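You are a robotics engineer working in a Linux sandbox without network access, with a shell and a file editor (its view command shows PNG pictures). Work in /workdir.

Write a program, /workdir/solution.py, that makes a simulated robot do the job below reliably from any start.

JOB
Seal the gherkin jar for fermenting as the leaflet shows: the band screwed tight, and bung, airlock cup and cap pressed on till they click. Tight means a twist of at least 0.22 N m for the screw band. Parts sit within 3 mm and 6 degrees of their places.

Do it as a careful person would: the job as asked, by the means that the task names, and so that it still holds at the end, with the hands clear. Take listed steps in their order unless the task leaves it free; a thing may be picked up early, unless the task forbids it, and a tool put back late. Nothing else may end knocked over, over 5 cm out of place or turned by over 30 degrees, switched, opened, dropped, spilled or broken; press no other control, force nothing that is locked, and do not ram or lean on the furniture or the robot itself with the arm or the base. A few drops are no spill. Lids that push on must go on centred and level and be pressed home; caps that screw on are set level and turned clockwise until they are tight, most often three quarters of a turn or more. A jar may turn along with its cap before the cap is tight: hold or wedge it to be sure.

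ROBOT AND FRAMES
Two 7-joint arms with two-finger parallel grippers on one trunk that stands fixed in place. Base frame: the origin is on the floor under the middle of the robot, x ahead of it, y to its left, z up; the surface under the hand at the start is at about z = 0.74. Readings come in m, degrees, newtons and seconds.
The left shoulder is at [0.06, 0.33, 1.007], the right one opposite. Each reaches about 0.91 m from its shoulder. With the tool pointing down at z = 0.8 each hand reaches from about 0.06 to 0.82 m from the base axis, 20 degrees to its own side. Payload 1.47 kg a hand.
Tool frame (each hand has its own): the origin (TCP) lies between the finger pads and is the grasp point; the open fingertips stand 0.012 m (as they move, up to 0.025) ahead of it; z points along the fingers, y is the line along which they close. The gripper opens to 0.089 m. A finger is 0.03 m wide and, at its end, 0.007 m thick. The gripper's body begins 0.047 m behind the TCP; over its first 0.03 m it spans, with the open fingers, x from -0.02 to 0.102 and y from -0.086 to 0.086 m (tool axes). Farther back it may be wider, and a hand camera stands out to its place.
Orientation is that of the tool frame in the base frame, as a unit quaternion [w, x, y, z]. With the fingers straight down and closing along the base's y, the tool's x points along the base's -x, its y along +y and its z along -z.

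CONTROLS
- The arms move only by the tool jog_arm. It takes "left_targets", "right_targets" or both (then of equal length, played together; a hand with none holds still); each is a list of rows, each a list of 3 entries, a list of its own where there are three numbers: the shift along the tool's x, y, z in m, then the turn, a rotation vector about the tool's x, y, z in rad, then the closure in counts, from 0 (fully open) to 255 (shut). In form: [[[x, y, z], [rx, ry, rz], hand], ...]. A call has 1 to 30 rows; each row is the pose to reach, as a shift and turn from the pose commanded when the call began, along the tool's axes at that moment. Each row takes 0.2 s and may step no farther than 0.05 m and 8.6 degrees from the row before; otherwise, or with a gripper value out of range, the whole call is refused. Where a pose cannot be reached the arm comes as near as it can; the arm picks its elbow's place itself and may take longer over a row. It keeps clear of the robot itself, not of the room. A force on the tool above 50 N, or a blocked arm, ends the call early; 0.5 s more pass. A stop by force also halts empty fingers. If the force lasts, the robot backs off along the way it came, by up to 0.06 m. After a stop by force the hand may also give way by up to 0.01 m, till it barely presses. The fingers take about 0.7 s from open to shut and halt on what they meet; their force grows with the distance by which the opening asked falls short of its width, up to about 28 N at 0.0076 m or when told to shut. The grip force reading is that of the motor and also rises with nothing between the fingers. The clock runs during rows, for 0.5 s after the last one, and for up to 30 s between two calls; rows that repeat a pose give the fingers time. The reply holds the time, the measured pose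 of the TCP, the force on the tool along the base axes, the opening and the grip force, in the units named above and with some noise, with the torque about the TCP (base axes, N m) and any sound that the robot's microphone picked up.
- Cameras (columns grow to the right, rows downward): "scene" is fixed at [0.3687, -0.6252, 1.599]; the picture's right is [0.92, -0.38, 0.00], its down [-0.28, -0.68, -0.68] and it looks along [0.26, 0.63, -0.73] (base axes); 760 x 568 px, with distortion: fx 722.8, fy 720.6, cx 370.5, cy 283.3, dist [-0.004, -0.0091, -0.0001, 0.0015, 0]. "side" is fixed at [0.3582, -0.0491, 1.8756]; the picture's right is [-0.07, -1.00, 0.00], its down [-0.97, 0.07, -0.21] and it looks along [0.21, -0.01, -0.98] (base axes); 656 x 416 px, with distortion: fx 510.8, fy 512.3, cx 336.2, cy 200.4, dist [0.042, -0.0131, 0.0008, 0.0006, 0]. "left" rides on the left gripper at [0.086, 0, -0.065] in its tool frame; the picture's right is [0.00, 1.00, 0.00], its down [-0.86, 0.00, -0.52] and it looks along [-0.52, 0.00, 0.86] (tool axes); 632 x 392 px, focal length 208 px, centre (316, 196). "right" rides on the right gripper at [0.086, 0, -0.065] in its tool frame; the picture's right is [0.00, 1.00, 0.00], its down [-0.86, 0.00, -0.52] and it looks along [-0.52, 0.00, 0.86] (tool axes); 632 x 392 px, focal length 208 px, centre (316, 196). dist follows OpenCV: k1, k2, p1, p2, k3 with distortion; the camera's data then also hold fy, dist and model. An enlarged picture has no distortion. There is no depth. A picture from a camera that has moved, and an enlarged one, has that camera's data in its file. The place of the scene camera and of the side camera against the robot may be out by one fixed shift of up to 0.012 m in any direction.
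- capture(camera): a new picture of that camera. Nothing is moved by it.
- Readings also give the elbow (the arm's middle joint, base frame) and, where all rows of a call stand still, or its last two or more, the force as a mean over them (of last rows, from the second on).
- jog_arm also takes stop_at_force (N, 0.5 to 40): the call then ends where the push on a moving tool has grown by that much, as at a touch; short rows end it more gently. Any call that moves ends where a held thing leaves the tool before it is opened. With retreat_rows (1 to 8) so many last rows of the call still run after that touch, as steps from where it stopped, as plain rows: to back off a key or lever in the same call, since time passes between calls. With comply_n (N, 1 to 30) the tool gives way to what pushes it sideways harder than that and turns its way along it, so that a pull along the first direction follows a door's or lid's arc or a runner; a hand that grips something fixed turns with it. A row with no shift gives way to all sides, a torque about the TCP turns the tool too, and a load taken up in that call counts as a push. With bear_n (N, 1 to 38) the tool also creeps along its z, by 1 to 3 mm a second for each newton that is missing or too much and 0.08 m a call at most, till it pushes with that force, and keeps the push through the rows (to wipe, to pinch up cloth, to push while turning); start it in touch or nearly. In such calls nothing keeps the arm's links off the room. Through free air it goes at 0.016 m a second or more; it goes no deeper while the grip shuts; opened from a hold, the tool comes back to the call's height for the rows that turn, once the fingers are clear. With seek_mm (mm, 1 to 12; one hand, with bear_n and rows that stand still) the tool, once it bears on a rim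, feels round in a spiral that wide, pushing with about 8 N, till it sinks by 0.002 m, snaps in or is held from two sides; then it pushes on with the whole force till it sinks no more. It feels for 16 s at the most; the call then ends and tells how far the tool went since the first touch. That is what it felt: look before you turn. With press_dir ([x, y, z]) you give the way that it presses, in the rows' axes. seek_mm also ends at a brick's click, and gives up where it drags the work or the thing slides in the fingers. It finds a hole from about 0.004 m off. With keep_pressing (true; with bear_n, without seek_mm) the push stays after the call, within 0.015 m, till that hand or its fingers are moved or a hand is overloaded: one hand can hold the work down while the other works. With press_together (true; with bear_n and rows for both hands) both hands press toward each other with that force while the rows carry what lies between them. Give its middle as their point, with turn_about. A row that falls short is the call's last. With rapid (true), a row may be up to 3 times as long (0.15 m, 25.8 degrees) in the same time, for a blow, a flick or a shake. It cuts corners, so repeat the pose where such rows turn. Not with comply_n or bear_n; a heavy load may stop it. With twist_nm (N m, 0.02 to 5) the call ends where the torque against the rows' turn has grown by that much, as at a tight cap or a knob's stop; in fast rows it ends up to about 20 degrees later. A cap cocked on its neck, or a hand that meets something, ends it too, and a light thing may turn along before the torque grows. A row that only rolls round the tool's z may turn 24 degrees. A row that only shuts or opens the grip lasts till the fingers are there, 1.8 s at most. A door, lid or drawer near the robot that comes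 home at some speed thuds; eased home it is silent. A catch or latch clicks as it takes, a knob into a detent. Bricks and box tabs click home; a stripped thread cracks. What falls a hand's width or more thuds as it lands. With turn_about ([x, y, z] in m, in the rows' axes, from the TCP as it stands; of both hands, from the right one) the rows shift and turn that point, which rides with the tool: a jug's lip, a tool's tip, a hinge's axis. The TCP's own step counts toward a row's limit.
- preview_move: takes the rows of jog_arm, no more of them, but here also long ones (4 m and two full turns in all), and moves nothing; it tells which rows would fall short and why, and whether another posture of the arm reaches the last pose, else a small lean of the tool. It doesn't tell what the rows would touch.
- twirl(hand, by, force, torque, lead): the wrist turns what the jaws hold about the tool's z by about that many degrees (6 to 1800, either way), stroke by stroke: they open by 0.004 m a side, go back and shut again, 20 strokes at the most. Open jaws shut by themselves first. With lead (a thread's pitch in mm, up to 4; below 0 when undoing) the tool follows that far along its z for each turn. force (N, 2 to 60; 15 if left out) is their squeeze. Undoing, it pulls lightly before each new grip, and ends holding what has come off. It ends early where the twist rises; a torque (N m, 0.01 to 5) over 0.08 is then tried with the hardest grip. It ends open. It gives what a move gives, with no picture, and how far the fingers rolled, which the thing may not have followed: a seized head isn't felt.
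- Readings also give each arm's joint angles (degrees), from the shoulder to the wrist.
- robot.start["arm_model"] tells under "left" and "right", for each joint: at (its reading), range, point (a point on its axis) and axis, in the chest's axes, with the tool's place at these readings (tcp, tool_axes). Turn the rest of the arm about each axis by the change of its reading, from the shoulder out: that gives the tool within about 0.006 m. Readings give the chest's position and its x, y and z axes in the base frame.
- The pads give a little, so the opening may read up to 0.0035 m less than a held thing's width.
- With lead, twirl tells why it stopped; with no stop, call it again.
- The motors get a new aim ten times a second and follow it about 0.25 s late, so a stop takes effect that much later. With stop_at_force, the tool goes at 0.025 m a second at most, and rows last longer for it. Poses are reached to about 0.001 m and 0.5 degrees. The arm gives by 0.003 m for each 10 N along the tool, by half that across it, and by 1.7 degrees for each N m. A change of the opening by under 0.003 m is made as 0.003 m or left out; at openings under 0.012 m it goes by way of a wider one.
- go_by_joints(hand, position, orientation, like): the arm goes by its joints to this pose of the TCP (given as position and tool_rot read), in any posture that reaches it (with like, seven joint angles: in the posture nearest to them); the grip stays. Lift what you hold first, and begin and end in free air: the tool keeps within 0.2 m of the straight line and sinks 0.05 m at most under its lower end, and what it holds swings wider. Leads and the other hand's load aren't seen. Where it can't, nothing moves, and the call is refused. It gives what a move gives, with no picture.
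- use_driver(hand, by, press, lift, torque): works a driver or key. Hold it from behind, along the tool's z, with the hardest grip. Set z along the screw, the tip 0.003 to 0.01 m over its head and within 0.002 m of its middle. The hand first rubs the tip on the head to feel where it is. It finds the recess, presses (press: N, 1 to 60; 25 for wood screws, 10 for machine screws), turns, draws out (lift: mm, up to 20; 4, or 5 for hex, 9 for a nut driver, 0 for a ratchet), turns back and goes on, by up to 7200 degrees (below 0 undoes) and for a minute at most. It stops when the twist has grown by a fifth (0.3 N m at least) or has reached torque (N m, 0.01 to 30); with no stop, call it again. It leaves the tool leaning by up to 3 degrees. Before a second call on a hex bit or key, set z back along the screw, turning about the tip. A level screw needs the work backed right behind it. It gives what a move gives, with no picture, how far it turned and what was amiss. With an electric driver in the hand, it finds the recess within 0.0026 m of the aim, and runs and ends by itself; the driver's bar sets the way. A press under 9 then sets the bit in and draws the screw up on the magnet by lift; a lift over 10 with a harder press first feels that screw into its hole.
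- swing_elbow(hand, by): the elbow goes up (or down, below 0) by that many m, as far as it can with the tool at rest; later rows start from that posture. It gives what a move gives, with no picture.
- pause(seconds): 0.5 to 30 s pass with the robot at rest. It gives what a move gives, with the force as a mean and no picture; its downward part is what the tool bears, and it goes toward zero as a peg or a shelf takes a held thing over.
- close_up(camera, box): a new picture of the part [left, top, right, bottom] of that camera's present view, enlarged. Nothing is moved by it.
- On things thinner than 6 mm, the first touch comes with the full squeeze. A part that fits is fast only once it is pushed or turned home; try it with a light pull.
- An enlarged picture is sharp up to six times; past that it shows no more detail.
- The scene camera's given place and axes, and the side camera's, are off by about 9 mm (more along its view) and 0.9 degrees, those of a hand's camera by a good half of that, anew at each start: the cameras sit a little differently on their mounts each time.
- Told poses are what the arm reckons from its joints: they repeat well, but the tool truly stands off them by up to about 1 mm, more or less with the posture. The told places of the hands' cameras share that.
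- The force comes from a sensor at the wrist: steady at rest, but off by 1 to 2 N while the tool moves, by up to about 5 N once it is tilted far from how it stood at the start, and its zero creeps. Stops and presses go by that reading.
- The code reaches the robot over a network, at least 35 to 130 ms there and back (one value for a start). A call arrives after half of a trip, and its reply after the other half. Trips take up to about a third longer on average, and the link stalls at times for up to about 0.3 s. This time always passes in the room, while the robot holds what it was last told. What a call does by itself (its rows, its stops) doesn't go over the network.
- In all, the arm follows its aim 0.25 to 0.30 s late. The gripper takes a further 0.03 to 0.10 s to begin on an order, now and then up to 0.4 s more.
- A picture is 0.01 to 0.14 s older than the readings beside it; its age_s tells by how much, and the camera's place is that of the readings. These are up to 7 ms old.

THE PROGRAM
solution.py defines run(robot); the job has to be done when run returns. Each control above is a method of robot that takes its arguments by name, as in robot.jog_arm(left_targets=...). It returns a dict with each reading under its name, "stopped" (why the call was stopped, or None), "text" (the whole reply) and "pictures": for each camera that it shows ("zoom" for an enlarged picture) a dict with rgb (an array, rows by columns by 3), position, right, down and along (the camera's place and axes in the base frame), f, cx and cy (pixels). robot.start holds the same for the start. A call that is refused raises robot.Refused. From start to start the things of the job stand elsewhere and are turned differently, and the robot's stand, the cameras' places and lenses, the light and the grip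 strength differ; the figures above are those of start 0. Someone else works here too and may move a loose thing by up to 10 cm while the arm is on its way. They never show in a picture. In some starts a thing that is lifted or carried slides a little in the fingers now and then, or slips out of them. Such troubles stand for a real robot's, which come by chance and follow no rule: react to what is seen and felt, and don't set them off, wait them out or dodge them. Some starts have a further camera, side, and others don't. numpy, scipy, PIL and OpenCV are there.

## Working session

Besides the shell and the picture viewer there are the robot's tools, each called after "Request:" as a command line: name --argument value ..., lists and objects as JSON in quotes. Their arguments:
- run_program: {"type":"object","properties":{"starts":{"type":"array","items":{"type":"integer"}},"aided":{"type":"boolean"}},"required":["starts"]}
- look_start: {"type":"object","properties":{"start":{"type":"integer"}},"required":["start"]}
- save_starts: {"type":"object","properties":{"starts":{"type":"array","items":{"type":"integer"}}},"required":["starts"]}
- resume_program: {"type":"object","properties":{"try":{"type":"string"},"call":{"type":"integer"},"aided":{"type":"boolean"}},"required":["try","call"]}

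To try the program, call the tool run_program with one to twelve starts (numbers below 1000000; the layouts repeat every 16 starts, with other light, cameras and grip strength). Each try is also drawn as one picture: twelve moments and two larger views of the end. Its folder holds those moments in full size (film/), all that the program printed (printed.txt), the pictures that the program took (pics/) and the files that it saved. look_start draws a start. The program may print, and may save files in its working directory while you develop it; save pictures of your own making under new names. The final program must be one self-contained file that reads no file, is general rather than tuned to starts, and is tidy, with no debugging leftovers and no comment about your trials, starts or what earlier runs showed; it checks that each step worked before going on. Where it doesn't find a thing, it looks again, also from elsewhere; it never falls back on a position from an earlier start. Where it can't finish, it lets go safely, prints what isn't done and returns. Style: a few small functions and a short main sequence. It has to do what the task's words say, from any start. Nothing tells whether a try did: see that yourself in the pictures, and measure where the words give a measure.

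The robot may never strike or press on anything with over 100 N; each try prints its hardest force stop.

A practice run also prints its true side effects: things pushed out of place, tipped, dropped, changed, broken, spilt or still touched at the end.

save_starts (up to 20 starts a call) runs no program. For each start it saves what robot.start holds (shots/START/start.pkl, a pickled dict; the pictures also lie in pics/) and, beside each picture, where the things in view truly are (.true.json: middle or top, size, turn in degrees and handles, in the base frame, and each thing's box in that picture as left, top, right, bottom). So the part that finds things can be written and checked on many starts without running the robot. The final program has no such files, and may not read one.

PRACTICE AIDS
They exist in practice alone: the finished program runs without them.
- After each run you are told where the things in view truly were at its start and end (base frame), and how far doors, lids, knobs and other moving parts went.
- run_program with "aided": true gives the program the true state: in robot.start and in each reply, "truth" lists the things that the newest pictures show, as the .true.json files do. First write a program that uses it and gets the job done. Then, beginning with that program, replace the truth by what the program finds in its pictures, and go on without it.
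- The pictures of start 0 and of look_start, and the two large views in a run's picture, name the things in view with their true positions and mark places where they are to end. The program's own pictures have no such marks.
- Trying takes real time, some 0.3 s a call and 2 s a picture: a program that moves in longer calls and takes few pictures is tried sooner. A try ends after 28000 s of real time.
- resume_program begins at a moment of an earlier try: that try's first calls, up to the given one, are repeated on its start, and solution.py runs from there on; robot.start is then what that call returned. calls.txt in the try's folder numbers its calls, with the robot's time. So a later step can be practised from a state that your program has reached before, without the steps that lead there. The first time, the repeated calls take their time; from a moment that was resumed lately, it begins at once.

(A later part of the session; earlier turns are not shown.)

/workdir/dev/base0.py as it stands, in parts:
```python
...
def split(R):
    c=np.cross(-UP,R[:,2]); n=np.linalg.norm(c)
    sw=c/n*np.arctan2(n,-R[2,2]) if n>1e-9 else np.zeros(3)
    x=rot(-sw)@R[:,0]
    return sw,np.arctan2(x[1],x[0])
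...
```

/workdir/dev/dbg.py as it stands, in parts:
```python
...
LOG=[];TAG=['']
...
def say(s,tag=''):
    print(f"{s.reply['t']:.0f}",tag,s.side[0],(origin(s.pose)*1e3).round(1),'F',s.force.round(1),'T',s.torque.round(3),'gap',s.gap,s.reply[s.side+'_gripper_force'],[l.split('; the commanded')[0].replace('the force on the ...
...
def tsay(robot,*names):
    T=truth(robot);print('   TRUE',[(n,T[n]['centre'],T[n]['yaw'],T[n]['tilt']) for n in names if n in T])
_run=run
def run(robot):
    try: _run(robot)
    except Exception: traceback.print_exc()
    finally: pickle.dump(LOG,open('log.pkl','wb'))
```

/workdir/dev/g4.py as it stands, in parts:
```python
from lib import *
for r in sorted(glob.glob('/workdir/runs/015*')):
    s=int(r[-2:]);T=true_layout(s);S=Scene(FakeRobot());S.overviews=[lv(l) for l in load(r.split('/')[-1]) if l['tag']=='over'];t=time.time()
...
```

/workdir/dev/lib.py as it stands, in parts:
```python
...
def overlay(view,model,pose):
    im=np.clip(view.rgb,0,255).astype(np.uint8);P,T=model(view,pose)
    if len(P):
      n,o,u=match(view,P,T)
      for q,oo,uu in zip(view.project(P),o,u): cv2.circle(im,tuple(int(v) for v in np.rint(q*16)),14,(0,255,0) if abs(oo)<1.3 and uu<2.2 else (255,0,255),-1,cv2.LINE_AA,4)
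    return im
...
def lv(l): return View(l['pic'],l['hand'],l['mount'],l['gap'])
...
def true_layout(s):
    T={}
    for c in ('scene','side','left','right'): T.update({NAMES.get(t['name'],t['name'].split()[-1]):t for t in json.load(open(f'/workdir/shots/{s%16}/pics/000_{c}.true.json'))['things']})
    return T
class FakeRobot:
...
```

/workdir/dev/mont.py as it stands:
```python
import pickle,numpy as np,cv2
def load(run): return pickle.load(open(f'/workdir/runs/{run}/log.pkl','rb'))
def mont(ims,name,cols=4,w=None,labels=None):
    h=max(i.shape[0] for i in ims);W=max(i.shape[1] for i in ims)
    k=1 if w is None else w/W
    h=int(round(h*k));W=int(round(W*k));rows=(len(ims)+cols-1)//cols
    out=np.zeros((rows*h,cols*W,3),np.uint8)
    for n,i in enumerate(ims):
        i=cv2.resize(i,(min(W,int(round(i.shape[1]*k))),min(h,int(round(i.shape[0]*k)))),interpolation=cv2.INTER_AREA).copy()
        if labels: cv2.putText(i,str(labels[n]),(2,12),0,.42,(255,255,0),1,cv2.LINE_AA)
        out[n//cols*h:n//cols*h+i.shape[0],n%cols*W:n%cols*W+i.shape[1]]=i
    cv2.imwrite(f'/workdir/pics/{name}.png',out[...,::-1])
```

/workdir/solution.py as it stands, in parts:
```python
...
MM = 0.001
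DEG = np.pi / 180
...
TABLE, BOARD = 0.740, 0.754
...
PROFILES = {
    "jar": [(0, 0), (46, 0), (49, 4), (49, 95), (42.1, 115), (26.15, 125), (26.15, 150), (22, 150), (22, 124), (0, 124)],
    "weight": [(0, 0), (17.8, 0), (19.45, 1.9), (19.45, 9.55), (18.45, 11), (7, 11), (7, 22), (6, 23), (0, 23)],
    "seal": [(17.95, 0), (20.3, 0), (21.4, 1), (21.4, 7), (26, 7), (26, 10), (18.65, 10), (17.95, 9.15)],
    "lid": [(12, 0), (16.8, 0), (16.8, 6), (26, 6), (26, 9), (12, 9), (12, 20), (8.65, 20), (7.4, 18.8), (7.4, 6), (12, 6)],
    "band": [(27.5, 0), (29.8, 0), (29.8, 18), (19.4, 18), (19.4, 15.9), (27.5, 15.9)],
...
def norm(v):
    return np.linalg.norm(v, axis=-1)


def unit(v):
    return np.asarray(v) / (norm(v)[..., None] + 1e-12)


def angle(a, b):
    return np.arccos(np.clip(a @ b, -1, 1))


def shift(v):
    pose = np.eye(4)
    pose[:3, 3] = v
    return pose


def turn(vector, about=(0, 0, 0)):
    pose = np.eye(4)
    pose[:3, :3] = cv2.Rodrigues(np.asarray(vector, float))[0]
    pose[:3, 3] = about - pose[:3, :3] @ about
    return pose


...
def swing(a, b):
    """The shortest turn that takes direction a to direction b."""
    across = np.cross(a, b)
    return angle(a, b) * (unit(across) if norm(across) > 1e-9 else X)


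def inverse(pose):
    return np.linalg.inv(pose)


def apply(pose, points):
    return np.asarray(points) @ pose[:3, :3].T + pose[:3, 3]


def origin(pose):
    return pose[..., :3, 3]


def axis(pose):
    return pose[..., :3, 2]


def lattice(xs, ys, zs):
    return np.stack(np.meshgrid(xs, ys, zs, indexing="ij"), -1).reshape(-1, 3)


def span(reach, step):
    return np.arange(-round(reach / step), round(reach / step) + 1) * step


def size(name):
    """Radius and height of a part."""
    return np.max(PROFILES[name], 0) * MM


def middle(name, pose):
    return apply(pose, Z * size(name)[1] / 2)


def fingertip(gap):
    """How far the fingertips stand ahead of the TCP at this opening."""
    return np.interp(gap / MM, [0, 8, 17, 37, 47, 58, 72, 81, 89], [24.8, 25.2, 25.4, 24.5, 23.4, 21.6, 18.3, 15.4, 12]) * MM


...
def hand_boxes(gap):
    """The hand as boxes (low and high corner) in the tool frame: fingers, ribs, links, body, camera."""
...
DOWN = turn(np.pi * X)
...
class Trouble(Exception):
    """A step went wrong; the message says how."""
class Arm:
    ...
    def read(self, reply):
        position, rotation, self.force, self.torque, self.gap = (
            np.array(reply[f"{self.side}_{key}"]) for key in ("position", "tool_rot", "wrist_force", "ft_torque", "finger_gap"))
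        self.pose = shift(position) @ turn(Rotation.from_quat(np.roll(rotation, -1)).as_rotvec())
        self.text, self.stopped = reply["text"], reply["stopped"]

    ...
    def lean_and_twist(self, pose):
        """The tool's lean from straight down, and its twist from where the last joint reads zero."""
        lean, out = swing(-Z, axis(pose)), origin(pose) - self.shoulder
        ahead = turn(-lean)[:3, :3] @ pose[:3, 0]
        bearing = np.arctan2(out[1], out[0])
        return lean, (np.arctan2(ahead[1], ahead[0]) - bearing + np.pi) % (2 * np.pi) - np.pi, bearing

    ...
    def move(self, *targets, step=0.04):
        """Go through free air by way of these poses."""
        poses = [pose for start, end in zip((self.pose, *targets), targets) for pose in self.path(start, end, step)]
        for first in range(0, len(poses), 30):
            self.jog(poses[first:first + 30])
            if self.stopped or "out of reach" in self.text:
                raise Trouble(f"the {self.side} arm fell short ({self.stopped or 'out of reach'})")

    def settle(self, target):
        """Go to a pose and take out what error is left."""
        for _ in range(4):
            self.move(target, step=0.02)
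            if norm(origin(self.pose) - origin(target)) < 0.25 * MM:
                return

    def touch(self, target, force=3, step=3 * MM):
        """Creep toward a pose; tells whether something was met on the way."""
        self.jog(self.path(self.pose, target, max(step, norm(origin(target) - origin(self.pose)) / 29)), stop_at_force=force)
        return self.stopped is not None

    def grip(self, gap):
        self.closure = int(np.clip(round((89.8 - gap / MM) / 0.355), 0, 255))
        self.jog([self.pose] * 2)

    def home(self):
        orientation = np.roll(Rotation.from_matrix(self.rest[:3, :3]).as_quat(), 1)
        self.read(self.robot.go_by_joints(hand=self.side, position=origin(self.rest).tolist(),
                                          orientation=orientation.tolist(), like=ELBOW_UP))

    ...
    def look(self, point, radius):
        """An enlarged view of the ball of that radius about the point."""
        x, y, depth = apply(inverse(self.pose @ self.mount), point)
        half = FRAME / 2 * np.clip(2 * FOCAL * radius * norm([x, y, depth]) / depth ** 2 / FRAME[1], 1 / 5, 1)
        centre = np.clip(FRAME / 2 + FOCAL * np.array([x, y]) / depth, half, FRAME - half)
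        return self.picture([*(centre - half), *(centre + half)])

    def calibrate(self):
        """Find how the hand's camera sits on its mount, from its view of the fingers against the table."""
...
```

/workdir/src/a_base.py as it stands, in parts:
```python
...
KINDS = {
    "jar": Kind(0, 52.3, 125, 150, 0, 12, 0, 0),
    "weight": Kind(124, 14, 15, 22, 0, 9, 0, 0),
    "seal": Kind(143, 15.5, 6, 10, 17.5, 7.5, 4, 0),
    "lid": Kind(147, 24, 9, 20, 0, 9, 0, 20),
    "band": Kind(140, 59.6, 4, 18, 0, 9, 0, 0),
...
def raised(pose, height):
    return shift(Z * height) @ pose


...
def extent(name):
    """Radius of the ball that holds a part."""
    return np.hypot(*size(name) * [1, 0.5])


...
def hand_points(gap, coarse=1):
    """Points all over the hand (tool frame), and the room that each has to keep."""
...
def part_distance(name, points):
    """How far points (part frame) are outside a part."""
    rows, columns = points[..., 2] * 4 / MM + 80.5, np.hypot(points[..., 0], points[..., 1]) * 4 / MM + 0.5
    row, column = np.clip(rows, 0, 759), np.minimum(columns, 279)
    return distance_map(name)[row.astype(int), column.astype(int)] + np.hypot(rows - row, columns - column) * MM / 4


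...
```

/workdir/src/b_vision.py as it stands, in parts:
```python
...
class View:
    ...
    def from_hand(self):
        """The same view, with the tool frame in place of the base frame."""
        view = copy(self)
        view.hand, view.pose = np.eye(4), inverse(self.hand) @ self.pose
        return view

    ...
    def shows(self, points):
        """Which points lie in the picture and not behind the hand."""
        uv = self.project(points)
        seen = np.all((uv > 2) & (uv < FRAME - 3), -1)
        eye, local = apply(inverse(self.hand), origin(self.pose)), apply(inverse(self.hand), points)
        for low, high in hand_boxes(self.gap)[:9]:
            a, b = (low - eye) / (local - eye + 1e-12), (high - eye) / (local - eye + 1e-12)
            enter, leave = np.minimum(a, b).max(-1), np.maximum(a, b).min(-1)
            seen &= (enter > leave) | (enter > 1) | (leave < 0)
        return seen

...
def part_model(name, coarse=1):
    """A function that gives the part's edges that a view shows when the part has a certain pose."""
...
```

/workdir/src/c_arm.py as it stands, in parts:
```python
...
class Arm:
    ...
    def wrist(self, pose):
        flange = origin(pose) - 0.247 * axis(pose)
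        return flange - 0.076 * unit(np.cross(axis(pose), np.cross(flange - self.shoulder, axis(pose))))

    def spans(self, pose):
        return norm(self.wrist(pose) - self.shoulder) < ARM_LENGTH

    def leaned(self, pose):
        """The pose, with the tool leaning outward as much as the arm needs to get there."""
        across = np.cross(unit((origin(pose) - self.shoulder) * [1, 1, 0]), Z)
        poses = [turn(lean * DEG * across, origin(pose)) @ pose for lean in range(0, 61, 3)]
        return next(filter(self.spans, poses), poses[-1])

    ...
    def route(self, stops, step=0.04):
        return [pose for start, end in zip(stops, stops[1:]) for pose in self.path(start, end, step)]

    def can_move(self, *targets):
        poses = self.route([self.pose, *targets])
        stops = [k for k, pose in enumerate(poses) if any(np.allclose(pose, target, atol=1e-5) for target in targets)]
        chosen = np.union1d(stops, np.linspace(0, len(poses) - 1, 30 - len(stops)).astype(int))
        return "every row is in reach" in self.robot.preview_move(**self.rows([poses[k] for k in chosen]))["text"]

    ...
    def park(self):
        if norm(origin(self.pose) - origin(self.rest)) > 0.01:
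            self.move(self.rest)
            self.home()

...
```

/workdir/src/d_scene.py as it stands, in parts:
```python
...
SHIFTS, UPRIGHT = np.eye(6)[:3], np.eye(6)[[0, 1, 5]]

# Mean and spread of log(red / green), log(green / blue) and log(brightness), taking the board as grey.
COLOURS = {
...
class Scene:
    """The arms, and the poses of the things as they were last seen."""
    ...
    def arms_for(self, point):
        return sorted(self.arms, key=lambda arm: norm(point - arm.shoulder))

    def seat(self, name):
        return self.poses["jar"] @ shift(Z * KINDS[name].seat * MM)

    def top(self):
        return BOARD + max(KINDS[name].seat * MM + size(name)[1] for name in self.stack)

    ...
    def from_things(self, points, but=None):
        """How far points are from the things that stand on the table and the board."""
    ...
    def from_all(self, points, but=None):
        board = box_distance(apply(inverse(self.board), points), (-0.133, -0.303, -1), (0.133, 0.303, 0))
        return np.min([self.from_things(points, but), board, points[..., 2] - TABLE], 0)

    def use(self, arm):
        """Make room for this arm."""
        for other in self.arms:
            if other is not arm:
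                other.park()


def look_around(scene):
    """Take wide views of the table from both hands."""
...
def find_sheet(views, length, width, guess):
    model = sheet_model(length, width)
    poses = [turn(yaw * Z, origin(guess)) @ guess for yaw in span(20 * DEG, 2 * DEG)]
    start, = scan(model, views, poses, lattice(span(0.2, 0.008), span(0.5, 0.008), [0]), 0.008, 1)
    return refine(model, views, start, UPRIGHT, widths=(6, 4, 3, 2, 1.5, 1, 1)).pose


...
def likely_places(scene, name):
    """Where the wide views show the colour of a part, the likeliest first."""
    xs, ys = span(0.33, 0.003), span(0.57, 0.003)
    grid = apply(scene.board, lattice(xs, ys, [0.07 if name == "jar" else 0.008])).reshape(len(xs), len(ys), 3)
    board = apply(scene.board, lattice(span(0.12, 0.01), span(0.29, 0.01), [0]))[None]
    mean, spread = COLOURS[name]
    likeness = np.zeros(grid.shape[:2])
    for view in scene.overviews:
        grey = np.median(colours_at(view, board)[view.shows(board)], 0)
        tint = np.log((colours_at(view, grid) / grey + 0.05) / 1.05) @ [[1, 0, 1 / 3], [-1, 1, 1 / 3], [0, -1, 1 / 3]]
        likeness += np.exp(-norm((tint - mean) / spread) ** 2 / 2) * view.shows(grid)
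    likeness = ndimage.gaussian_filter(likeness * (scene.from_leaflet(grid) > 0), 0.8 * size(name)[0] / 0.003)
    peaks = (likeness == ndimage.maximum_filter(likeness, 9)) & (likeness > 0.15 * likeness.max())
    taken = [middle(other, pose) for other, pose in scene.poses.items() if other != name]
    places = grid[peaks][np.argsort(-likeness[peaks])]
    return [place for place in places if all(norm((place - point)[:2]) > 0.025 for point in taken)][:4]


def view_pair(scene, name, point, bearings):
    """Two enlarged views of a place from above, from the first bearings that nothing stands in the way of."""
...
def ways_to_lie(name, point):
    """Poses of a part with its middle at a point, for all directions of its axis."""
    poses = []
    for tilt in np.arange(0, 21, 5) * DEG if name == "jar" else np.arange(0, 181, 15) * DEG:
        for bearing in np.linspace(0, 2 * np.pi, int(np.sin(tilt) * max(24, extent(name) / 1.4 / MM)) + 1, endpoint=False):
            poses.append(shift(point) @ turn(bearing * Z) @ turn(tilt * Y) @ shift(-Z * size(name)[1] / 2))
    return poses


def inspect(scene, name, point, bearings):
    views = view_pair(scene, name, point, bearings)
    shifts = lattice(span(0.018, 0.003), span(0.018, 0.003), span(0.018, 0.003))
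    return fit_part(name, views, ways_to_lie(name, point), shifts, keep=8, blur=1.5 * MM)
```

```bash
cd /workdir && python - <<'E'
s=open('src/b_vision.py').read().replace("hand_boxes(self.gap)[:9]","hand_boxes(self.gap)[:10]");open('src/b_vision.py','w').write(s)
s=open('src/d_scene.py').read()
s=s.replace('''    """Poses of a part with its middle at a point, for all directions of its axis."""
    poses = []
''','''    """Poses of a part with its widest place at a point, for all directions of its axis."""
    widest = np.mean([z for r, z in PROFILES[name] if r * MM >= size(name)[0]]) * MM
    poses = []
''').replace("shift(-Z * size(name)[1] / 2))","shift(-Z * widest))").replace("[0.07 if name","[0.055 if name")
s+='''def find(scene, name):
    """Measure a part's pose: where it was, else where the wide views hint, else after a new look around."""
    known = scene.poses.pop(name, None)
    if known is not None:
        views = view_pair(scene, name, middle(name, known), BEARINGS[0])
        fit = fit_part(name, views, [known], lattice(*[span(0.006, 0.001)] * 3), keep=1)
        if fit.share > SURE[name]:
            scene.poses[name] = fit.pose
            return
        look_around(scene)
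    for bearings in BEARINGS:
        for place in likely_places(scene, name):
            fit = inspect(scene, name, place, bearings)
            if fit.share > SURE[name]:
                scene.poses[name] = fit.pose
                return
        look_around(scene)
    raise Trouble(f"the {name} is nowhere to be seen")


def survey(scene):
    for arm in scene.arms:
        arm.home()
    for arm in scene.arms:
        arm.calibrate()
    look_around(scene)
    scene.board = find_sheet(scene.overviews, 0.26, 0.6, shift([0.66, 0, BOARD]))
    scene.leaflet = find_sheet(scene.overviews, 0.297, 0.42, shift([0.9, 0, 0.874]) @ turn(-60 * DEG * Y))
    for name in ("jar", "cap", "bell", "bung", "cup", "weight", "seal", "band", "lid"):
        find(scene, name)


'''
s=s.replace('''# Mean and spread''','''BEARINGS = [(-35, 35, -85, 85, -60, 60, 0, -120, 120), (-100, 10, 100, -20, 60, -60)]
SURE = dict.fromkeys(KINDS, 0.55) | {"jar": 0.45, "cup": 0.5, "weight": 0.5}  # share of edges that proves a part

# Mean and spread''')
open('src/d_scene.py','w').write(s)
E
cat > src/e_plan.py <<'E'
# ---------------------------------------------------------------- choosing a grasp

HOVER = 0.045
SPINS = [turn(spin * Z) for spin in np.arange(0, 360, 10) * DEG]


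@dataclass
class Plan:
    name: str
    arm: Arm
    hold: np.ndarray  # the part's pose in the tool frame
    take: np.ndarray  # the tool's pose where it takes the part
    put: np.ndarray  # the tool's pose where it leaves it


def open_gap(name):
    return (KINDS[name].width + 11) * MM


@lru_cache(None)
def grasps(name):
    """Ways to pinch a part: (cost, degrees between tool and part's axis, tool's pose in the part's frame)."""
    kind, (radius, _) = KINDS[name], size(name)
    line = lattice([0], [0], np.arange(kind.low, kind.high, 0.25) * MM)
    tip, found = fingertip(kind.width * MM), []
    for pitch, from_below in [*product(range(0, 121, 10), [False]), *product(range(0, 81, 10), [True])]:
        reaches = {np.interp(pitch, [0, 15, 45, 90], [-15.5, -8, 0, 9]) * MM,
                   min(radius - 2.5 * MM, 15.5 * MM) - 31 * MM * max(np.cos(pitch * DEG), 0)}
        depths = [depth for depth in (5, 6.5, 8, 9.5, 12, 14, 17, 20, 24, 30, 40) if depth < kind.high - kind.low + 9]
        for reach, depth, camera_side in product(reaches, depths, (0, np.pi) if pitch or kind.aside else (0,)):
            end = shift(Z * kind.low * MM) @ DOWN if from_below else shift(Z * kind.high * MM)
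            corner = end @ shift([reach, kind.aside * MM, -depth * MM]) @ DOWN @ turn(pitch * DEG * Y)
            hand = corner @ shift([15.5 * MM, 0, -tip]) @ turn(camera_side * Z)
            x, _, z = apply(inverse(hand), line).T
            held = (abs(x) < 14.5 * MM) & (z < tip - 1.3 * MM) & (z > tip - 37 * MM)
            if held.sum() >= 14 and part_distance(name, apply(hand, hand_points(open_gap(name))[0])).min() > 0.9 * MM:
                cost = 3 * max(16 - held.sum() / 4, 0) + abs(x[held].mean()) / MM + depth / 10 + bool(camera_side) * pitch
                found.append((cost, 180 - pitch if from_below else pitch, hand))
    return found


def backed(hand, distance):
    """The hand drawn back as straight up as its fingers can slide off a part."""
    return shift(distance * unit(Z - hand[2, 1] * hand[:3, 1])) @ hand


def aloft(scene, arm, hand):
    """The pose over this one from which the hand can travel over everything."""
    hover = backed(hand, HOVER)
    return arm.leaned(raised(hover, max(scene.top() + 0.1 - hover[2, 3], 0)))


def room(scene, arm, name, hands, gap, coarse=1):
    """For each pose of the hand, how far it and the forearm stay from everything but the named part."""
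    points, margins = hand_points(gap, coarse)
    wrists = np.array([arm.wrist(hand) for hand in hands])[:, None]
    forearms = wrists + unit(arm.shoulder - wrists) * np.array([[-0.06], [0], [0.06], [0.12]])
    points = np.concatenate([[apply(hand, np.r_[points, [-0.2 * Z]]) for hand in hands], forearms], 1)
    return (scene.from_all(points, name) - np.r_[margins, 0.055, [0.07] * 4]).min(1)


def approach(scene, arm, name, pose, grasp, gap, margin):
    """The best way round the part's axis to hold it at that pose, or None."""
    hands = [hand for hand in (pose @ spin @ grasp for spin in SPINS)
             if axis(hand)[2] < 0.2 and abs(hand[2, 1]) < 0.8 and hand[1, 3] * arm.sign > -0.25
             and abs(arm.lean_and_twist(hand)[1]) < 150 * DEG and arm.spans(backed(hand, HOVER))]
    if not hands:
        return None
    rooms = room(scene, arm, name, hands, gap, coarse=5)
    costs = [abs(arm.lean_and_twist(hand)[1]) + 4 * angle(axis(hand), -Z) + 10 * max(norm(arm.wrist(hand) - arm.shoulder), 0.55)
             - 200 * min(scene.from_things(apply(hand, hand_points(gap, 5)[0]), name).min(), 0.02) for hand in hands]
    for hand in [hands[k] for k in np.argsort(costs) if rooms[k] > margin]:
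        way = [hand, *arm.route([hand, backed(hand, HOVER), aloft(scene, arm, hand)], step=0.02)]
        if arm.spans(way[-1]) and all(room(scene, arm, name, [step], gap)[0] > margin for step in way):
            return hand
    return None


def plan_move(scene, name, goal, lean=180, drop=0):
    """Find an arm and a grasp that take a part from where it lies to the goal, or None."""
    pose = scene.poses[name]
    tilts = np.array([angle(axis(pose), Z), angle(axis(goal), Z)]) / DEG

    def effort(grasp):
        leans = abs(grasp[1] - tilts)
        return grasp[0] + 3 * max(leans[0] - 35, 0) + leans[1]

    usable = [grasp for grasp in grasps(name) if abs(grasp[1] - tilts[0]) < 65 and abs(grasp[1] - tilts[1]) < lean + 1]
    for (_, _, grasp), arm in product(sorted(usable, key=effort), scene.arms_for(origin(goal))):
        take = approach(scene, arm, name, pose, grasp, open_gap(name), 1.4 * MM)
        put = take is not None and approach(scene, arm, name, raised(goal, drop), grasp, KINDS[name].width * MM, 0.5 * MM)
        if isinstance(put, np.ndarray):
            stops = [aloft(scene, arm, take), take, aloft(scene, arm, take), aloft(scene, arm, put), put]
            scene.use(arm)
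            if arm.can_move(*stops):
                return Plan(name, arm, inverse(grasp), take, raised(put, -drop))
    return None


E
cat > src/f_steps.py <<'E'
# ---------------------------------------------------------------- taking and leaving a part

def take(scene, plan):
    name, arm, kind = plan.name, plan.arm, KINDS[plan.name]
    arm.grip(open_gap(name))
    arm.move(aloft(scene, arm, plan.take), backed(plan.take, HOVER))
    pose = plan.take @ plan.hold
    fit = fit_part(name, [arm.look(middle(name, pose), extent(name) + 0.012)], [pose], lattice(*[span(0.006, 0.001)] * 3), keep=1)
    if fit.share < SURE[name]:
        raise Trouble(f"the {name} isn't where it was")
    hand = shift(middle(name, fit.pose) - middle(name, pose)) @ plan.take
    arm.settle(backed(hand, 0.022))
    if arm.touch(hand):
        raise Trouble(f"the fingers met something on their way to the {name}")
    arm.grip((kind.width - kind.squeeze) * MM)
    arm.move(backed(arm.pose, HOVER), step=0.01)
    check_hold(plan)
    arm.move(aloft(scene, arm, plan.take))


def check_hold(plan):
    """Measure how the part sits in the fingers."""
    name, arm = plan.name, plan.arm
    view = arm.look(middle(name, arm.pose @ plan.hold), extent(name) + 0.012).from_hand()
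    poses = [turn(pitch * Y, 0.02 * Z) @ plan.hold for pitch in span(20 * DEG, 4 * DEG)]
    free = np.eye(6) if KINDS[name].aside else np.eye(6)[[0, 2, 4]]
    fit = fit_part(name, [view], poses, lattice(span(0.006, 0.001), [0], span(0.006, 0.001)), free=free)
    if fit.share < SURE[name] - 0.1:
        raise Trouble(f"the {name} isn't in the fingers")
    plan.hold = fit.pose


def aim(plan, goal):
    """The tool's pose nearest to the planned one that has the held part at the goal."""
    hand = turn(swing(axis(plan.put @ plan.hold), axis(goal))) @ plan.put
    return shift(origin(goal) - origin(hand @ plan.hold)) @ hand


def sight_stack(scene, arm, name, hand):
    """Measure a part on the jar from both sides of a pose of the hand."""
    views = []
    for side in (-1, 1):
        arm.move(arm.leaned(hand @ shift(0.05 * side * Y)))
        views.append(arm.look(middle(name, scene.seat(name)), extent(name) + 0.008))
    return fit_part(name, views, [scene.seat(name)], lattice(*[span(0.006, 0.001)] * 3), keep=1, free=SHIFTS)


def bring_over(scene, plan):
    name, arm = plan.name, plan.arm
    below = RESTS_ON[name]
    arm.move(aloft(scene, arm, plan.put))
    fit = sight_stack(scene, arm, below, raised(plan.put, HOVER + 0.015 + KINDS[name].drop * MM))
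    if fit.share < SURE[below] - 0.1:
        raise Trouble(f"the {below} isn't where it was")
    scene.poses["jar"] = raised(fit.pose, -KINDS[below].seat * MM)
    check_hold(plan)
    goal = scene.seat(name)
    arm.settle(raised(aim(plan, goal), scene.top() - BOARD - KINDS[name].seat * MM + 0.005))
    return aim(plan, goal)


RESTS_ON = {"weight": "jar", "seal": "jar", "lid": "seal", "band": "lid", "bung": "lid", "cup": "bung", "bell": "cup", "cap": "cup"}
E
python - <<'E'
s=open('/workdir/dev/dbg.py').read()
s=s.replace("_run=run",'''_fp=fit_part
def fit_part(name,views,poses,shifts,**k):
    import inspect as I
    t=time.process_time();f=_fp(name,views,poses,shifts,**k);who=I.stack()[1].function
    FITS.append(dict(name=name,who=who,views=[v.n for v in views],own=bool(np.allclose(views[0].hand,np.eye(4))),poses=poses,shifts=shifts,k=k,pose=f.pose,share=f.share))
    for v in views: LOG[v.n]['tag']=f'{who[:7]} {name} {f.share:.2f}';LOG[v.n]['fit']=(name,v.hand@inverse(v.hand)@f.pose if not FITS[-1]['own'] else LOG[v.n]['hand']@f.pose)
    p0=poses[len(poses)//2];print(f'  #{views[0].n}',who,name,(middle(name,f.pose)*1e3).round(1),'d',((middle(name,f.pose)-middle(name,p0))*1e3).round(1),f'tilt {angle(axis(f.pose),Z)/DEG:.1f} da {angle(axis(f.pose),axis(p0))/DEG:.1f} sh {f.share:.2f} {time.process_time()-t:.1f}s');return f
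FITS=[]
_pm=plan_move
def plan_move(scene,name,goal,*a,**k):
    t=time.process_time();p=_pm(scene,name,goal,*a,**k)
    print('PLAN',name,origin(goal).round(3),p and f"{p.arm.side} pitch {180-angle(axis(p.hold),Z)/DEG:.0f} hold {(origin(p.hold)*1e3).round(1)} lean/twist {[(round(norm(l)/DEG),round(w/DEG)) for l,w,_ in map(p.arm.lean_and_twist,(p.take,p.put))]}",f'{time.process_time()-t:.1f}s');return p
def state(S): return dict(board=S.board,leaflet=S.leaflet,poses=dict(S.poses),stack=list(S.stack),mounts=[a.mount for a in S.arms],t=max(a.reply['t'] for a in S.arms))
STATES=[]
_run=run''').replace("pickle.dump(LOG,open('log.pkl','wb'))","pickle.dump(LOG,open('log.pkl','wb'));pickle.dump((FITS,STATES),open('fits.pkl','wb'))")
open('/workdir/dev/dbg.py','w').write(s)
E
cat > dev/x3.py <<'E'
def leave(S,P,extra=.008):
    A=P.arm;A.grip(KINDS[P.name].width*MM+extra);say(A,'opened');S.stack.append(P.name);A.move(backed(A.pose,.03),step=.01);A.move(aloft(S,A,P.put));A.park();STATES.append(state(S));tsay(A.robot,*S.stack[-2:],'jar')
def bring(S,n):
    find(S,n);P=plan_move(S,n,S.seat(n),KINDS[n].lean,KINDS[n].drop*MM)
    try: take(S,P)
    except Trouble as e:
        print(e);P.arm.move(aloft(S,P.arm,P.take));return bring(S,n)
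    say(P.arm,'taken');g=bring_over(S,P);say(P.arm,'hover');print('  goal',(origin(g)*1e3).round(1));return P,P.arm,g
def run(robot):
    S=Scene(robot);survey(S);S.poses['jar']=shift(origin(S.poses['jar']));STATES.append(state(S))
    for n,e in (('weight',.002),('seal',.005),('lid',.008)):
        P,A,g=bring(S,n);A.touch(raised(g,-.003));say(A,'set');leave(S,P,e)
    P,A,g=bring(S,'band');A.touch(raised(g,-.003));say(A,'set');A.touch(raised(g,-.005),8);say(A,'set');STATES.append(state(S));tsay(robot,'band','jar')
E
cat > mk.sh <<'E'
#!/bin/bash
cd /workdir; cat src/*.py ${1:+dev/$1.py} dev/dbg.py > solution.py; python -m pyflakes solution.py 2>/dev/null | grep -v redefinition
E
cat > dev/g5.py <<'E'
from lib import *
for k in KINDS:
    t=time.time();G=grasps(k);print(k,len(G),round(time.time()-t,1),[(round(c),p,(origin(h)*1e3).round(0).tolist()) for c,p,h in sorted(G,key=lambda g:g[0]+g[1])[:3]])
B=pickle.load(open('/workdir/dev/boards.pkl','rb'))
for s in (17,22):
    T=true_layout(s);S=Scene(FakeRobot());S.board,S.leaflet=B[s];S.use=lambda a:None
    for k in KINDS: S.poses[k]=shift(T[k]['centre'])@turn(2.7*Z)@turn(T[k]['tilt']*DEG*Y)@shift(-Z*size(k)[1]/2)
    for k in list(KINDS)[1:]:
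        t=time.time();p=plan_move(S,k,S.seat(k),KINDS[k].lean,KINDS[k].drop*MM);S.stack.append(k)
        print(s,k,p and f"{p.arm.side} pitch {180-angle(axis(p.hold),Z)/DEG:.0f} hold {(origin(p.hold)*1e3).round(1)} lean/twist {[(round(norm(l)/DEG),round(w/DEG)) for l,w,_ in map(p.arm.lean_and_twist,(p.take,p.put))]}",round(time.time()-t,1))
E
python dev/g5.py; ./mk.sh x3
```

```text
jar 324 0.1 [(2, 0, [0.0, 0.0, 153.0]), (2, 0, [0.0, 0.0, 149.0]), (3, 0, [0.0, 0.0, 156.0])]
weight 88 0.1 [(28, 0, [0.0, 0.0, 38.0]), (29, 0, [0.0, 0.0, 39.0]), (34, 0, [0.0, 0.0, 41.0])]
seal 76 0.1 [(37, 0, [0.0, 18.0, 29.0]), (37, 0, [0.0, 18.0, 29.0]), (37, 0, [0.0, 18.0, 27.0])]
lid 86 0.1 [(25, 0, [0.0, 0.0, 36.0]), (29, 0, [0.0, 0.0, 37.0]), (34, 0, [0.0, 0.0, 39.0])]
band 528 0.1 [(8, 0, [0.0, 0.0, 22.0]), (8, 0, [0.0, 0.0, 19.0]), (12, 0, [0.0, 0.0, 25.0])]
bung 390 0.1 [(19, 0, [0.0, 0.0, 33.0]), (19, 0, [0.0, 0.0, 31.0]), (20, 0, [0.0, 0.0, 28.0])]
cup 789 0.1 [(2, 0, [0.0, 0.0, 85.0]), (2, 0, [0.0, 0.0, 81.0]), (3, 0, [-1.0, 0.0, 85.0])]
bell 720 0.1 [(2, 0, [0.0, 0.0, 50.0]), (2, 0, [0.0, 0.0, 46.0]), (3, 0, [0.0, 0.0, 40.0])]
cap 528 0.1 [(11, 0, [0.0, 0.0, 20.0]), (11, 0, [0.0, 0.0, 17.0]), (12, 0, [0.0, 0.0, 23.0])]
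17 weight right pitch 0 hold [ 0.  -0.  42.3] lean/twist [(0, -1), (0, 4)] 0.4
17 seal right pitch 0 hold [ 0.  17.5 30.4] lean/twist [(0, 3), (0, 2)] 0.6
17 lid right pitch 10 hold [-2.5 -0.  38. ] lean/twist [(10, -37), (10, 4)] 0.2
17 band None 0.3
17 bung right pitch 0 hold [ 0.  -0.  37.1] lean/twist [(0, -2), (0, 4)] 1.0
17 cup right pitch 60 hold [-58.5  -0.   50.3] lean/twist [(30, 115), (60, 4)] 0.1
17 bell right pitch 0 hold [ 0.  -0.  62.2] lean/twist [(0, 31), (0, 4)] 3.3
17 cap right pitch 0 hold [ 0.  -0.  25.1] lean/twist [(0, -4), (0, 4)] 0.1
22 weight left pitch 0 hold [ 0.  -0.  42.3] lean/twist [(0, -2), (0, 0)] 0.4
22 seal left pitch 0 hold [ 0.  17.5 30.4] lean/twist [(0, -4), (0, 9)] 0.3
22 lid left pitch 10 hold [-2.5 -0.  38. ] lean/twist [(10, -20), (10, 0)] 0.1
22 band left pitch 0 hold [ 0.  -0.  22.2] lean/twist [(0, 1), (0, 0)] 0.1
22 bung left pitch 10 hold [-7.  -0.  37.3] lean/twist [(10, -3), (10, 0)] 2.1
22 cup None 2.6
22 bell right pitch 20 hold [-21.9  -0.   62.2] lean/twist [(20, 1), (20, 4)] 4.3
22 cap left pitch 10 hold [-0.9 -0.  27.7] lean/twist [(10, 11), (10, 0)] 1.1
```

Request:
run_program --starts '[13,14]' --aided true

```text
start 13: the program ran to its end; ended at 350 s after 241 calls; force stops 0; side effects: pickle seal on the floor; pickle lid is still touched; picture: runs/016_start13/film.png
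truly, at the start (base frame, m): gherkin jar middle [0.625, 0.053, 0.829], turned 93.0 degrees; pickle weight middle [0.441, 0.197, 0.751], turned -146.0 degrees; rubber jar seal middle [0.524, 0.051, 0.759], turned -147.0 degrees; holed jar lid middle [0.619, -0.061, 0.764], turned -149.0 degrees; airlock bell middle [0.686, -0.207, 0.777], turned -30.0 degrees; screw band middle [0.675, 0.305, 0.763], turned -68.0 degrees; rubber bung middle [0.448, -0.129, 0.75], turned 64.0 degrees; airlock cup middle [0.734, 0.016, 0.771], turned 153.0 degrees; airlock cap middle [0.546, -0.199, 0.761], turned -54.0 degrees
truly, at the end (base frame, m): gherkin jar middle [0.626, 0.053, 0.829], turned 93.0 degrees; pickle weight middle [0.626, 0.052, 0.889], turned -157.0 degrees; rubber jar seal middle [0.543, 1.22, 0.005], turned 153.0 degrees; holed jar lid middle [0.602, 0.008, 0.973], turned -139.0 degrees; airlock bell middle [0.686, -0.207, 0.777], turned -30.0 degrees; screw band middle [0.675, 0.305, 0.763], turned -68.0 degrees; rubber bung middle [0.448, -0.129, 0.75], turned 64.0 degrees; airlock cup middle [0.734, 0.019, 0.771], turned 96.0 degrees; airlock cap middle [0.546, -0.199, 0.761], turned -54.0 degrees; pickling board middle [0.61, 0.05, 0.755], turned -90.0 degrees; fermenting jar leaflet middle [0.863, -0.249, 0.873], turned -89.0 degrees
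 sh 0.81 0.1s
  #62 check_hold lid [-0.2 -0.  24.9] d [-0.2  0.  -0.7] tilt 179.7 da 0.3 sh 0.73 0.2s
346 taken l [ 621.   -61.3 1007.4] F [0.5 0.4 0. ] T [-0.05  0.08  0.  ] gap 0.0237 27.5 []
  #63 sight_stack seal [628.2  48.9 899.4] d [ 1.9 -3.  -4.1] tilt 0.0 da 0.0 sh 0.22 0.2s
Traceback (most recent call last):
  File "solution.py", line 857, in bring
    try: take(S,P)
         ~~~~^^^^^
  File "solution.py", line 804, in take
    raise Trouble(f"the fingers met something on their way to the {name}")
<run_path>.Trouble: the fingers met something on their way to the lid

During handling of the above exception, another exception occurred:

Traceback (most recent call last):
  File "solution.py", line 857, in bring
    try: take(S,P)
         ~~~~^^^^^
  File "solution.py", line 804, in take
    raise Trouble(f"the fingers met something on their way to the {name}")
<run_path>.Trouble: the fingers met something on their way to the lid

During handling of the above exception, another exception occurred:

Traceback (most recent call last):
  File "solution.py", line 857, in bring
    try: take(S,P)
         ~~~~^^^^^
  File "solution.py", line 804, in take
    raise Trouble(f"the fingers met something on their way to the {name}")
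<run_path>.Trouble: the fingers met something on their way to the lid

During handling of the above exception, another exception occurred:

Traceback (most recent call last):
  File "solution.py", line 904, in run
    try: _run(robot)
         ~~~~^^^^^^^
  File "solution.py", line 864, in run
    P,A,g=bring(S,n);A.touch(raised(g,-.003));say(A,'set');leave(S,P,e)
          ~~~~~^^^^^
  File "solution.py", line 859, in bring
    print(e);P.arm.move(aloft(S,P.arm,P.take));return bring(S,n)
                                                      ~~~~~^^^^^
  File "solution.py", line 859, in bring
    print(e);P.arm.move(aloft(S,P.arm,P.take));return bring(S,n)
                                                      ~~~~~^^^^^
  File "solution.py", line 859, in bring
    print(e);P.arm.move(aloft(S,P.arm,P.take));return bring(S,n)
                                                      ~~~~~^^^^^
  File "solution.py", line 860, in bring
    say(P.arm,'taken');g=bring_over(S,P);say(P.arm,'hover');print('  goal',(origin(g)*1e3).round(1));return P,P.arm,g
                         ~~~~~~~~~~^^^^^
  File "solution.py", line 844, in bring_over
    raise Trouble(f"the {below} isn't where it was")
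<run_path>.Trouble: the seal isn't where it was

start 14: the program ran to its end; ended at 132 s after 94 calls; force stops 0; side effects: none; picture: runs/016_start14/film.png
truly, at the start (base frame, m): gherkin jar middle [0.661, -0.003, 0.829], turned -13.0 degrees; pickle weight middle [0.55, 0.036, 0.765], turned -136.0 degrees; rubber jar seal middle [0.593, 0.259, 0.759], turned -22.0 degrees; holed jar lid middle [0.64, 0.16, 0.764], turned -1.0 degrees; airlock bell middle [0.699, -0.292, 0.777], turned 27.0 degrees; screw band middle [0.755, 0.238, 0.763], turned 30.0 degrees; rubber bung middle [0.599, -0.138, 0.764], turned 123.0 degrees; airlock cup middle [0.752, -0.146, 0.771], turned -66.0 degrees; airlock cap middle [0.515, -0.255, 0.761], turned 148.0 degrees; pickling board middle [0.638, -0.031, 0.755], turned -93.0 degrees
truly, at the end (base frame, m): gherkin jar middle [0.661, -0.003, 0.829], turned -13.0 degrees; pickle weight middle [0.55, 0.036, 0.765], turned -136.0 degrees; rubber jar seal middle [0.593, 0.259, 0.759], turned -22.0 degrees; holed jar lid middle [0.64, 0.16, 0.764], turned -1.0 degrees; airlock bell middle [0.699, -0.292, 0.777], turned 27.0 degrees; screw band middle [0.755, 0.238, 0.763], turned 30.0 degrees; rubber bung middle [0.599, -0.138, 0.764], turned 123.0 degrees; airlock cup middle [0.752, -0.146, 0.771], turned -66.0 degrees; airlock cap middle [0.515, -0.255, 0.761], turned 148.0 degrees; pickling board middle [0.638, -0.031, 0.755], turned -93.0 degrees
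  #14 inspect jar [662.1  -2.5 830.3] d [ 2.7  2.9 -3.3] tilt 0.3 da 14.8 sh 0.66 0.6s
  #16 inspect cap [ 515.5 -255.2  763.1] d [2.  0.5 1.1] tilt 1.1 da 89.3 sh 0.75 1.3s
  #18 inspect bell [ 700.1 -292.2  778.8] d [-0.7  2.9 16.8] tilt 0.1 da 90.1 sh 0.73 0.9s
  #20 inspect bung [ 600.2 -138.1  765.5] d [-5.8  2.4  3.5] tilt 0.5 da 89.5 sh 0.92 1.0s
  #22 inspect cup [ 752.8 -146.4  772. ] d [ -7.6 -14.1  10. ] tilt 89.4 da 68.5 sh 0.80 1.6s
  #24 inspect weight [550.3  34.9 766. ] d [ 3.2 -2.6  4. ] tilt 0.8 da 89.4 sh 0.75 1.2s
  #26 inspect seal [593.8 258.4 759.4] d [-4.  -7.1 -2.6] tilt 1.0 da 91.0 sh 0.76 1.9s
  #28 inspect band [755.  238.4 763.7] d [-3.3 -1.3  1.7] tilt 0.2 da 90.1 sh 0.90 1.6s
  #30 inspect lid [ 900.5 -136.   774.7] d [ -5.6 -20.1  12.7] tilt 105.7 da 16.7 sh 0.43 1.3s
  #32 inspect lid [984.2 -96.7 745.3] d [ 20.7  13.1 -16.7] tilt 77.9 da 96.7 sh 0.27 1.7s
  #34 inspect lid [640.3 159.1 764.4] d [ 2.6 -2.8  2.4] tilt 0.3 da 90.3 sh 0.83 1.7s
  #36 find weight [550.3  34.8 766.9] d [-0.  -0.   0.9] tilt 1.1 da 0.3 sh 0.78 0.2s
PLAN weight [ 0.662 -0.002  0.879] None 0.4s
Traceback (most recent call last):
  File "solution.py", line 904, in run
    try: _run(robot)
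         ~~~~^^^^^^^
  File "solution.py", line 864, in run
    P,A,g=bring(S,n);A.touch(raised(g,-.003));say(A,'set');leave(S,P,e)
          ~~~~~^^^^^
  File "solution.py", line 857, in bring
    try: take(S,P)
         ~~~~^^^^^
  File "solution.py", line 794, in take
    name, arm, kind = plan.name, plan.arm, KINDS[plan.name]
                      ^^^^^^^^^
AttributeError: 'NoneType' object has no attribute 'name'
```

```bash
cd /workdir && cat runs/016_start13/printed.txt | head -70; tail -2 runs/016*/calls.txt
```

```text
  #14 inspect jar [625.7  51.3 831.7] d [ 0.8  2.9 -2. ] tilt 0.6 da 14.7 sh 0.70 0.5s
  #16 inspect cap [ 547.5 -199.4  761.6] d [ 2.3  0.5 -0.4] tilt 0.9 da 89.2 sh 0.78 1.3s
  #18 inspect bell [ 687.  -207.1  779.3] d [-2.2  5.2 17.3] tilt 0.3 da 89.7 sh 0.80 0.9s
  #20 inspect bung [694.3 312.1 773.1] d [10.2  3.1 11.1] tilt 74.7 da 156.7 sh 0.35 1.1s
  #22 inspect bung [ 449.4 -128.8  750.7] d [ -5.6  -0.5 -11.3] tilt 0.8 da 89.3 sh 0.94 1.0s
  #24 inspect cup [735.   14.2 771.4] d [2.8 1.6 9.4] tilt 89.1 da 8.6 sh 0.61 1.5s
  #26 inspect weight [442.2 195.9 752. ] d [  0.1   7.9 -10. ] tilt 1.7 da 88.4 sh 0.72 1.2s
  #28 inspect seal [524.9  49.1 760.8] d [-4.   0.4 -1.2] tilt 0.4 da 90.2 sh 0.77 1.9s
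  #30 inspect band [677.  303.6 762.9] d [0.9 2.9 0.9] tilt 0.4 da 89.6 sh 0.93 1.6s
  #32 inspect lid [ 889.9 -499.6  762.7] d [-18.7   6.9   0.7] tilt 104.0 da 16.4 sh 0.05 1.3s
  #34 inspect lid [621.1 -59.4 759.5] d [ 5.4  5.4 -2.5] tilt 0.7 da 89.6 sh 0.61 1.7s
  #36 find weight [442.4 195.  751.2] d [ 0.1 -0.9 -0.9] tilt 2.0 da 0.4 sh 0.71 0.2s
PLAN weight [0.626 0.051 0.881] left pitch 0 hold [ 0.  -0.  42.3] lean/twist [(2, -1), (0, -4)] 0.4s
  #38 take weight [442.9 195.7 753.2] d [0.5 0.6 2.1] tilt 0.6 da 1.4 sh 0.85 0.1s
  #39 check_hold weight [-2.  -0.  31.9] d [-2.   0.   1.1] tilt 178.2 da 1.8 sh 0.76 0.1s
167 taken l [ 441.4  195.8 1004.9] F [ 0.1  0.3 -0.3] T [-0.03  0.01  0.01] gap 0.0141 19.9 []
  #40 sight_stack jar [625.4  52.3 829.4] d [-1.   1.4 -2.3] tilt 0.0 da 0.0 sh 0.70 0.2s
  #42 check_hold weight [-1.9 -0.  31.9] d [ 0.  0. -0.] tilt 178.3 da 0.1 sh 0.75 0.1s
175 hover l [626.3  51.7 952.9] F [ 0.2  0.6 -0.3] T [-0.08  0.03  0.01] gap 0.0141 19.8 []
  goal [626.2  51.8 921.9]
178 set l [626.4  51.6 922. ] F [0.2 0.3 0.1] T [-0.03  0.03  0.02] gap 0.0141 19.9 ['stopped in row 12 (left hand): touch']
180 opened l [625.6  51.9 922. ] F [-1.5  1.2  0.4] T [-0.02  0.05  0.01] gap 0.0159 0.1 []
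   TRUE [('jar', [0.625, 0.053, 0.829], 93.0, 0), ('weight', [0.625, 0.053, 0.889], -157.0, 0), ('jar', [0.625, 0.053, 0.829], 93.0, 0)]
  #43 find seal [524.7  49.1 761. ] d [-0.3 -0.   0.2] tilt 1.0 da 0.7 sh 0.74 0.2s
PLAN seal [0.625 0.052 0.897] left pitch 0 hold [ 0.  17.5 30.4] lean/twist [(1, 91), (0, 5)] 0.8s
  #45 take seal [524.2  50.4 759.2] d [-0.5  1.3 -1.8] tilt 0.3 da 1.1 sh 0.90 0.1s
  #46 check_hold seal [-0.1 18.2 25.6] d [-0.1  0.7  0.3] tilt 179.2 da 0.8 sh 0.92 0.1s
212 taken l [ 508.7   57.5 1004. ] F [ 0.   0.5 -0.3] T [-0.05  0.01  0.  ] gap 0.0153 27.8 []
  #47 sight_stack jar [626.3  51.9 830.5] d [ 1.  -0.4  1.1] tilt 0.0 da 0.0 sh 0.66 0.2s
  #49 check_hold seal [-0.1 18.3 25.7] d [-0.   0.   0.1] tilt 179.1 da 0.1 sh 0.88 0.1s
222 hover l [632.1  68.3 941.6] F [0.1 0.2 0. ] T [-0.03  0.04  0.  ] gap 0.0153 27.9 []
  goal [632.6  68.7 929.5]
223 set l [632.3  67.9 934.7] F [-0.3  0.9  0.3] T [-0.05  0.03  0.  ] gap 0.0153 27.4 ['stopped in row 5 (left hand): touch']
225 opened l [632.7  68.8 935.2] F [0.1 2.  0.9] T [0.01 0.05 0.01] gap 0.0204 0.0 []
   TRUE [('weight', [0.626, 0.052, 0.889], -157.0, 0), ('seal', [0.35, 0.409, 1.054], 152.0, 1), ('jar', [0.626, 0.053, 0.829], 93.0, 0)]
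  #50 find lid [620.3 -61.5 764.6] d [-0.7 -2.1  5.1] tilt 0.2 da 0.8 sh 0.82 0.2s
PLAN lid [0.626 0.052 0.902] left pitch 0 hold [ 0.  -0.  35.6] lean/twist [(0, -15), (0, -4)] 0.1s
  #52 take lid [618.7 -61.4 763.8] d [-1.7  0.1 -0.8] tilt 0.4 da 0.3 sh 0.78 0.1s
the fingers met something on their way to the lid
  #53 find lid [621.3 -61.1 766. ] d [1.  0.4 1.4] tilt 0.4 da 0.3 sh 0.74 0.2s
PLAN lid [0.626 0.052 0.902] left pitch 0 hold [ 0.  -0.  35.6] lean/twist [(0, -15), (0, -4)] 0.1s
  #55 take lid [619.4 -62.2 764.2] d [-1.9 -1.2 -1.9] tilt 0.4 da 0.4 sh 0.79 0.1s
the fingers met something on their way to the lid
  #56 find lid [621.3 -61.8 764. ] d [-0.  -0.7 -2.1] tilt 0.2 da 0.3 sh 0.83 0.2s
PLAN lid [0.626 0.052 0.902] left pitch 0 hold [ 0.  -0.  35.6] lean/twist [(0, -15), (0, -4)] 0.1s
  #58 take lid [619.7 -61.9 762.3] d [-1.6 -0.1 -1.6] tilt 0.4 da 0.3 sh 0.75 0.1s
the fingers met something on their way to the lid
  #59 find lid [621.6 -61.2 766.7] d [0.3 0.6 2.7] tilt 0.6 da 0.6 sh 0.79 0.2s
PLAN lid [0.626 0.052 0.902] left pitch 0 hold [ 0.  -0.  35.6] lean/twist [(1, -5), (0, -4)] 0.1s
  #61 take lid [620.6 -61.8 763.9] d [-0.9 -0.7 -2.8] tilt 0.5 da 0.9 sh 0.81 0.1s
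  #62 check_hold lid [-0.2 -0.  24.9] d [-0.2  0.  -0.7] tilt 179.7 da 0.3 sh 0.73 0.2s
346 taken l [ 621.   -61.3 1007.4] F [0.5 0.4 0. ] T [-0.05  0.08  0.  ] gap 0.0237 27.5 []
  #63 sight_stack seal [628.2  48.9 899.4] d [ 1.9 -3.  -4.1] tilt 0.0 da 0.0 sh 0.22 0.2s
Traceback (most recent call last):
  File "solution.py", line 857, in bring
    try: take(S,P)
         ~~~~^^^^^
  File "solution.py", line 804, in take
    raise Trouble(f"the fingers met something on their way to the {name}")
<run_path>.Trouble: the fingers met something on their way to the lid

During handling of the above exception, another exception occurred:

Traceback (most recent call last):
  File "solution.py", line 857, in bring
    try: take(S,P)
         ~~~~^^^^^
  File "solution.py", line 804, in take
    raise Trouble(f"the fingers met something on their way to the {name}")
<run_path>.Trouble: the fingers met something on their way to the lidtail: option used in invalid context -- 2
```

```bash
cd /workdir && cat > dev/last.py <<'E'
from lib import *
r=sorted(glob.glob('/workdir/runs/*'))[-1] if len(sys.argv)<2 or sys.argv[1]=='-' else sorted(glob.glob('/workdir/runs/'+sys.argv[1].replace('_','_start')+('' if '_' in sys.argv[1] else '*')))[0]
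L=load(r.split('/')[-1]);I=range(len(L)) if len(sys.argv)<3 else eval('np.r_['+sys.argv[2]+']');I=[i%len(L) for i in I if i<len(L)];c=int(sys.argv[3]) if len(sys.argv)>3 else 7
def im(l):
    i=overlay(lv(l),part_model(l['fit'][0]),l['fit'][1]) if 'fit' in l and len(sys.argv)<5 else l['pic']['rgb']
    return i[:,100:532] if c>3 else i
mont([im(L[i]) for i in I],'m',c,min(1500//c,632),[f"{i} {L[i]['tag']}" for i in I])
E
python dev/last.py 016_13 38:43,45:50,52,55,61,62,63 5
```

```text
(no output)
```

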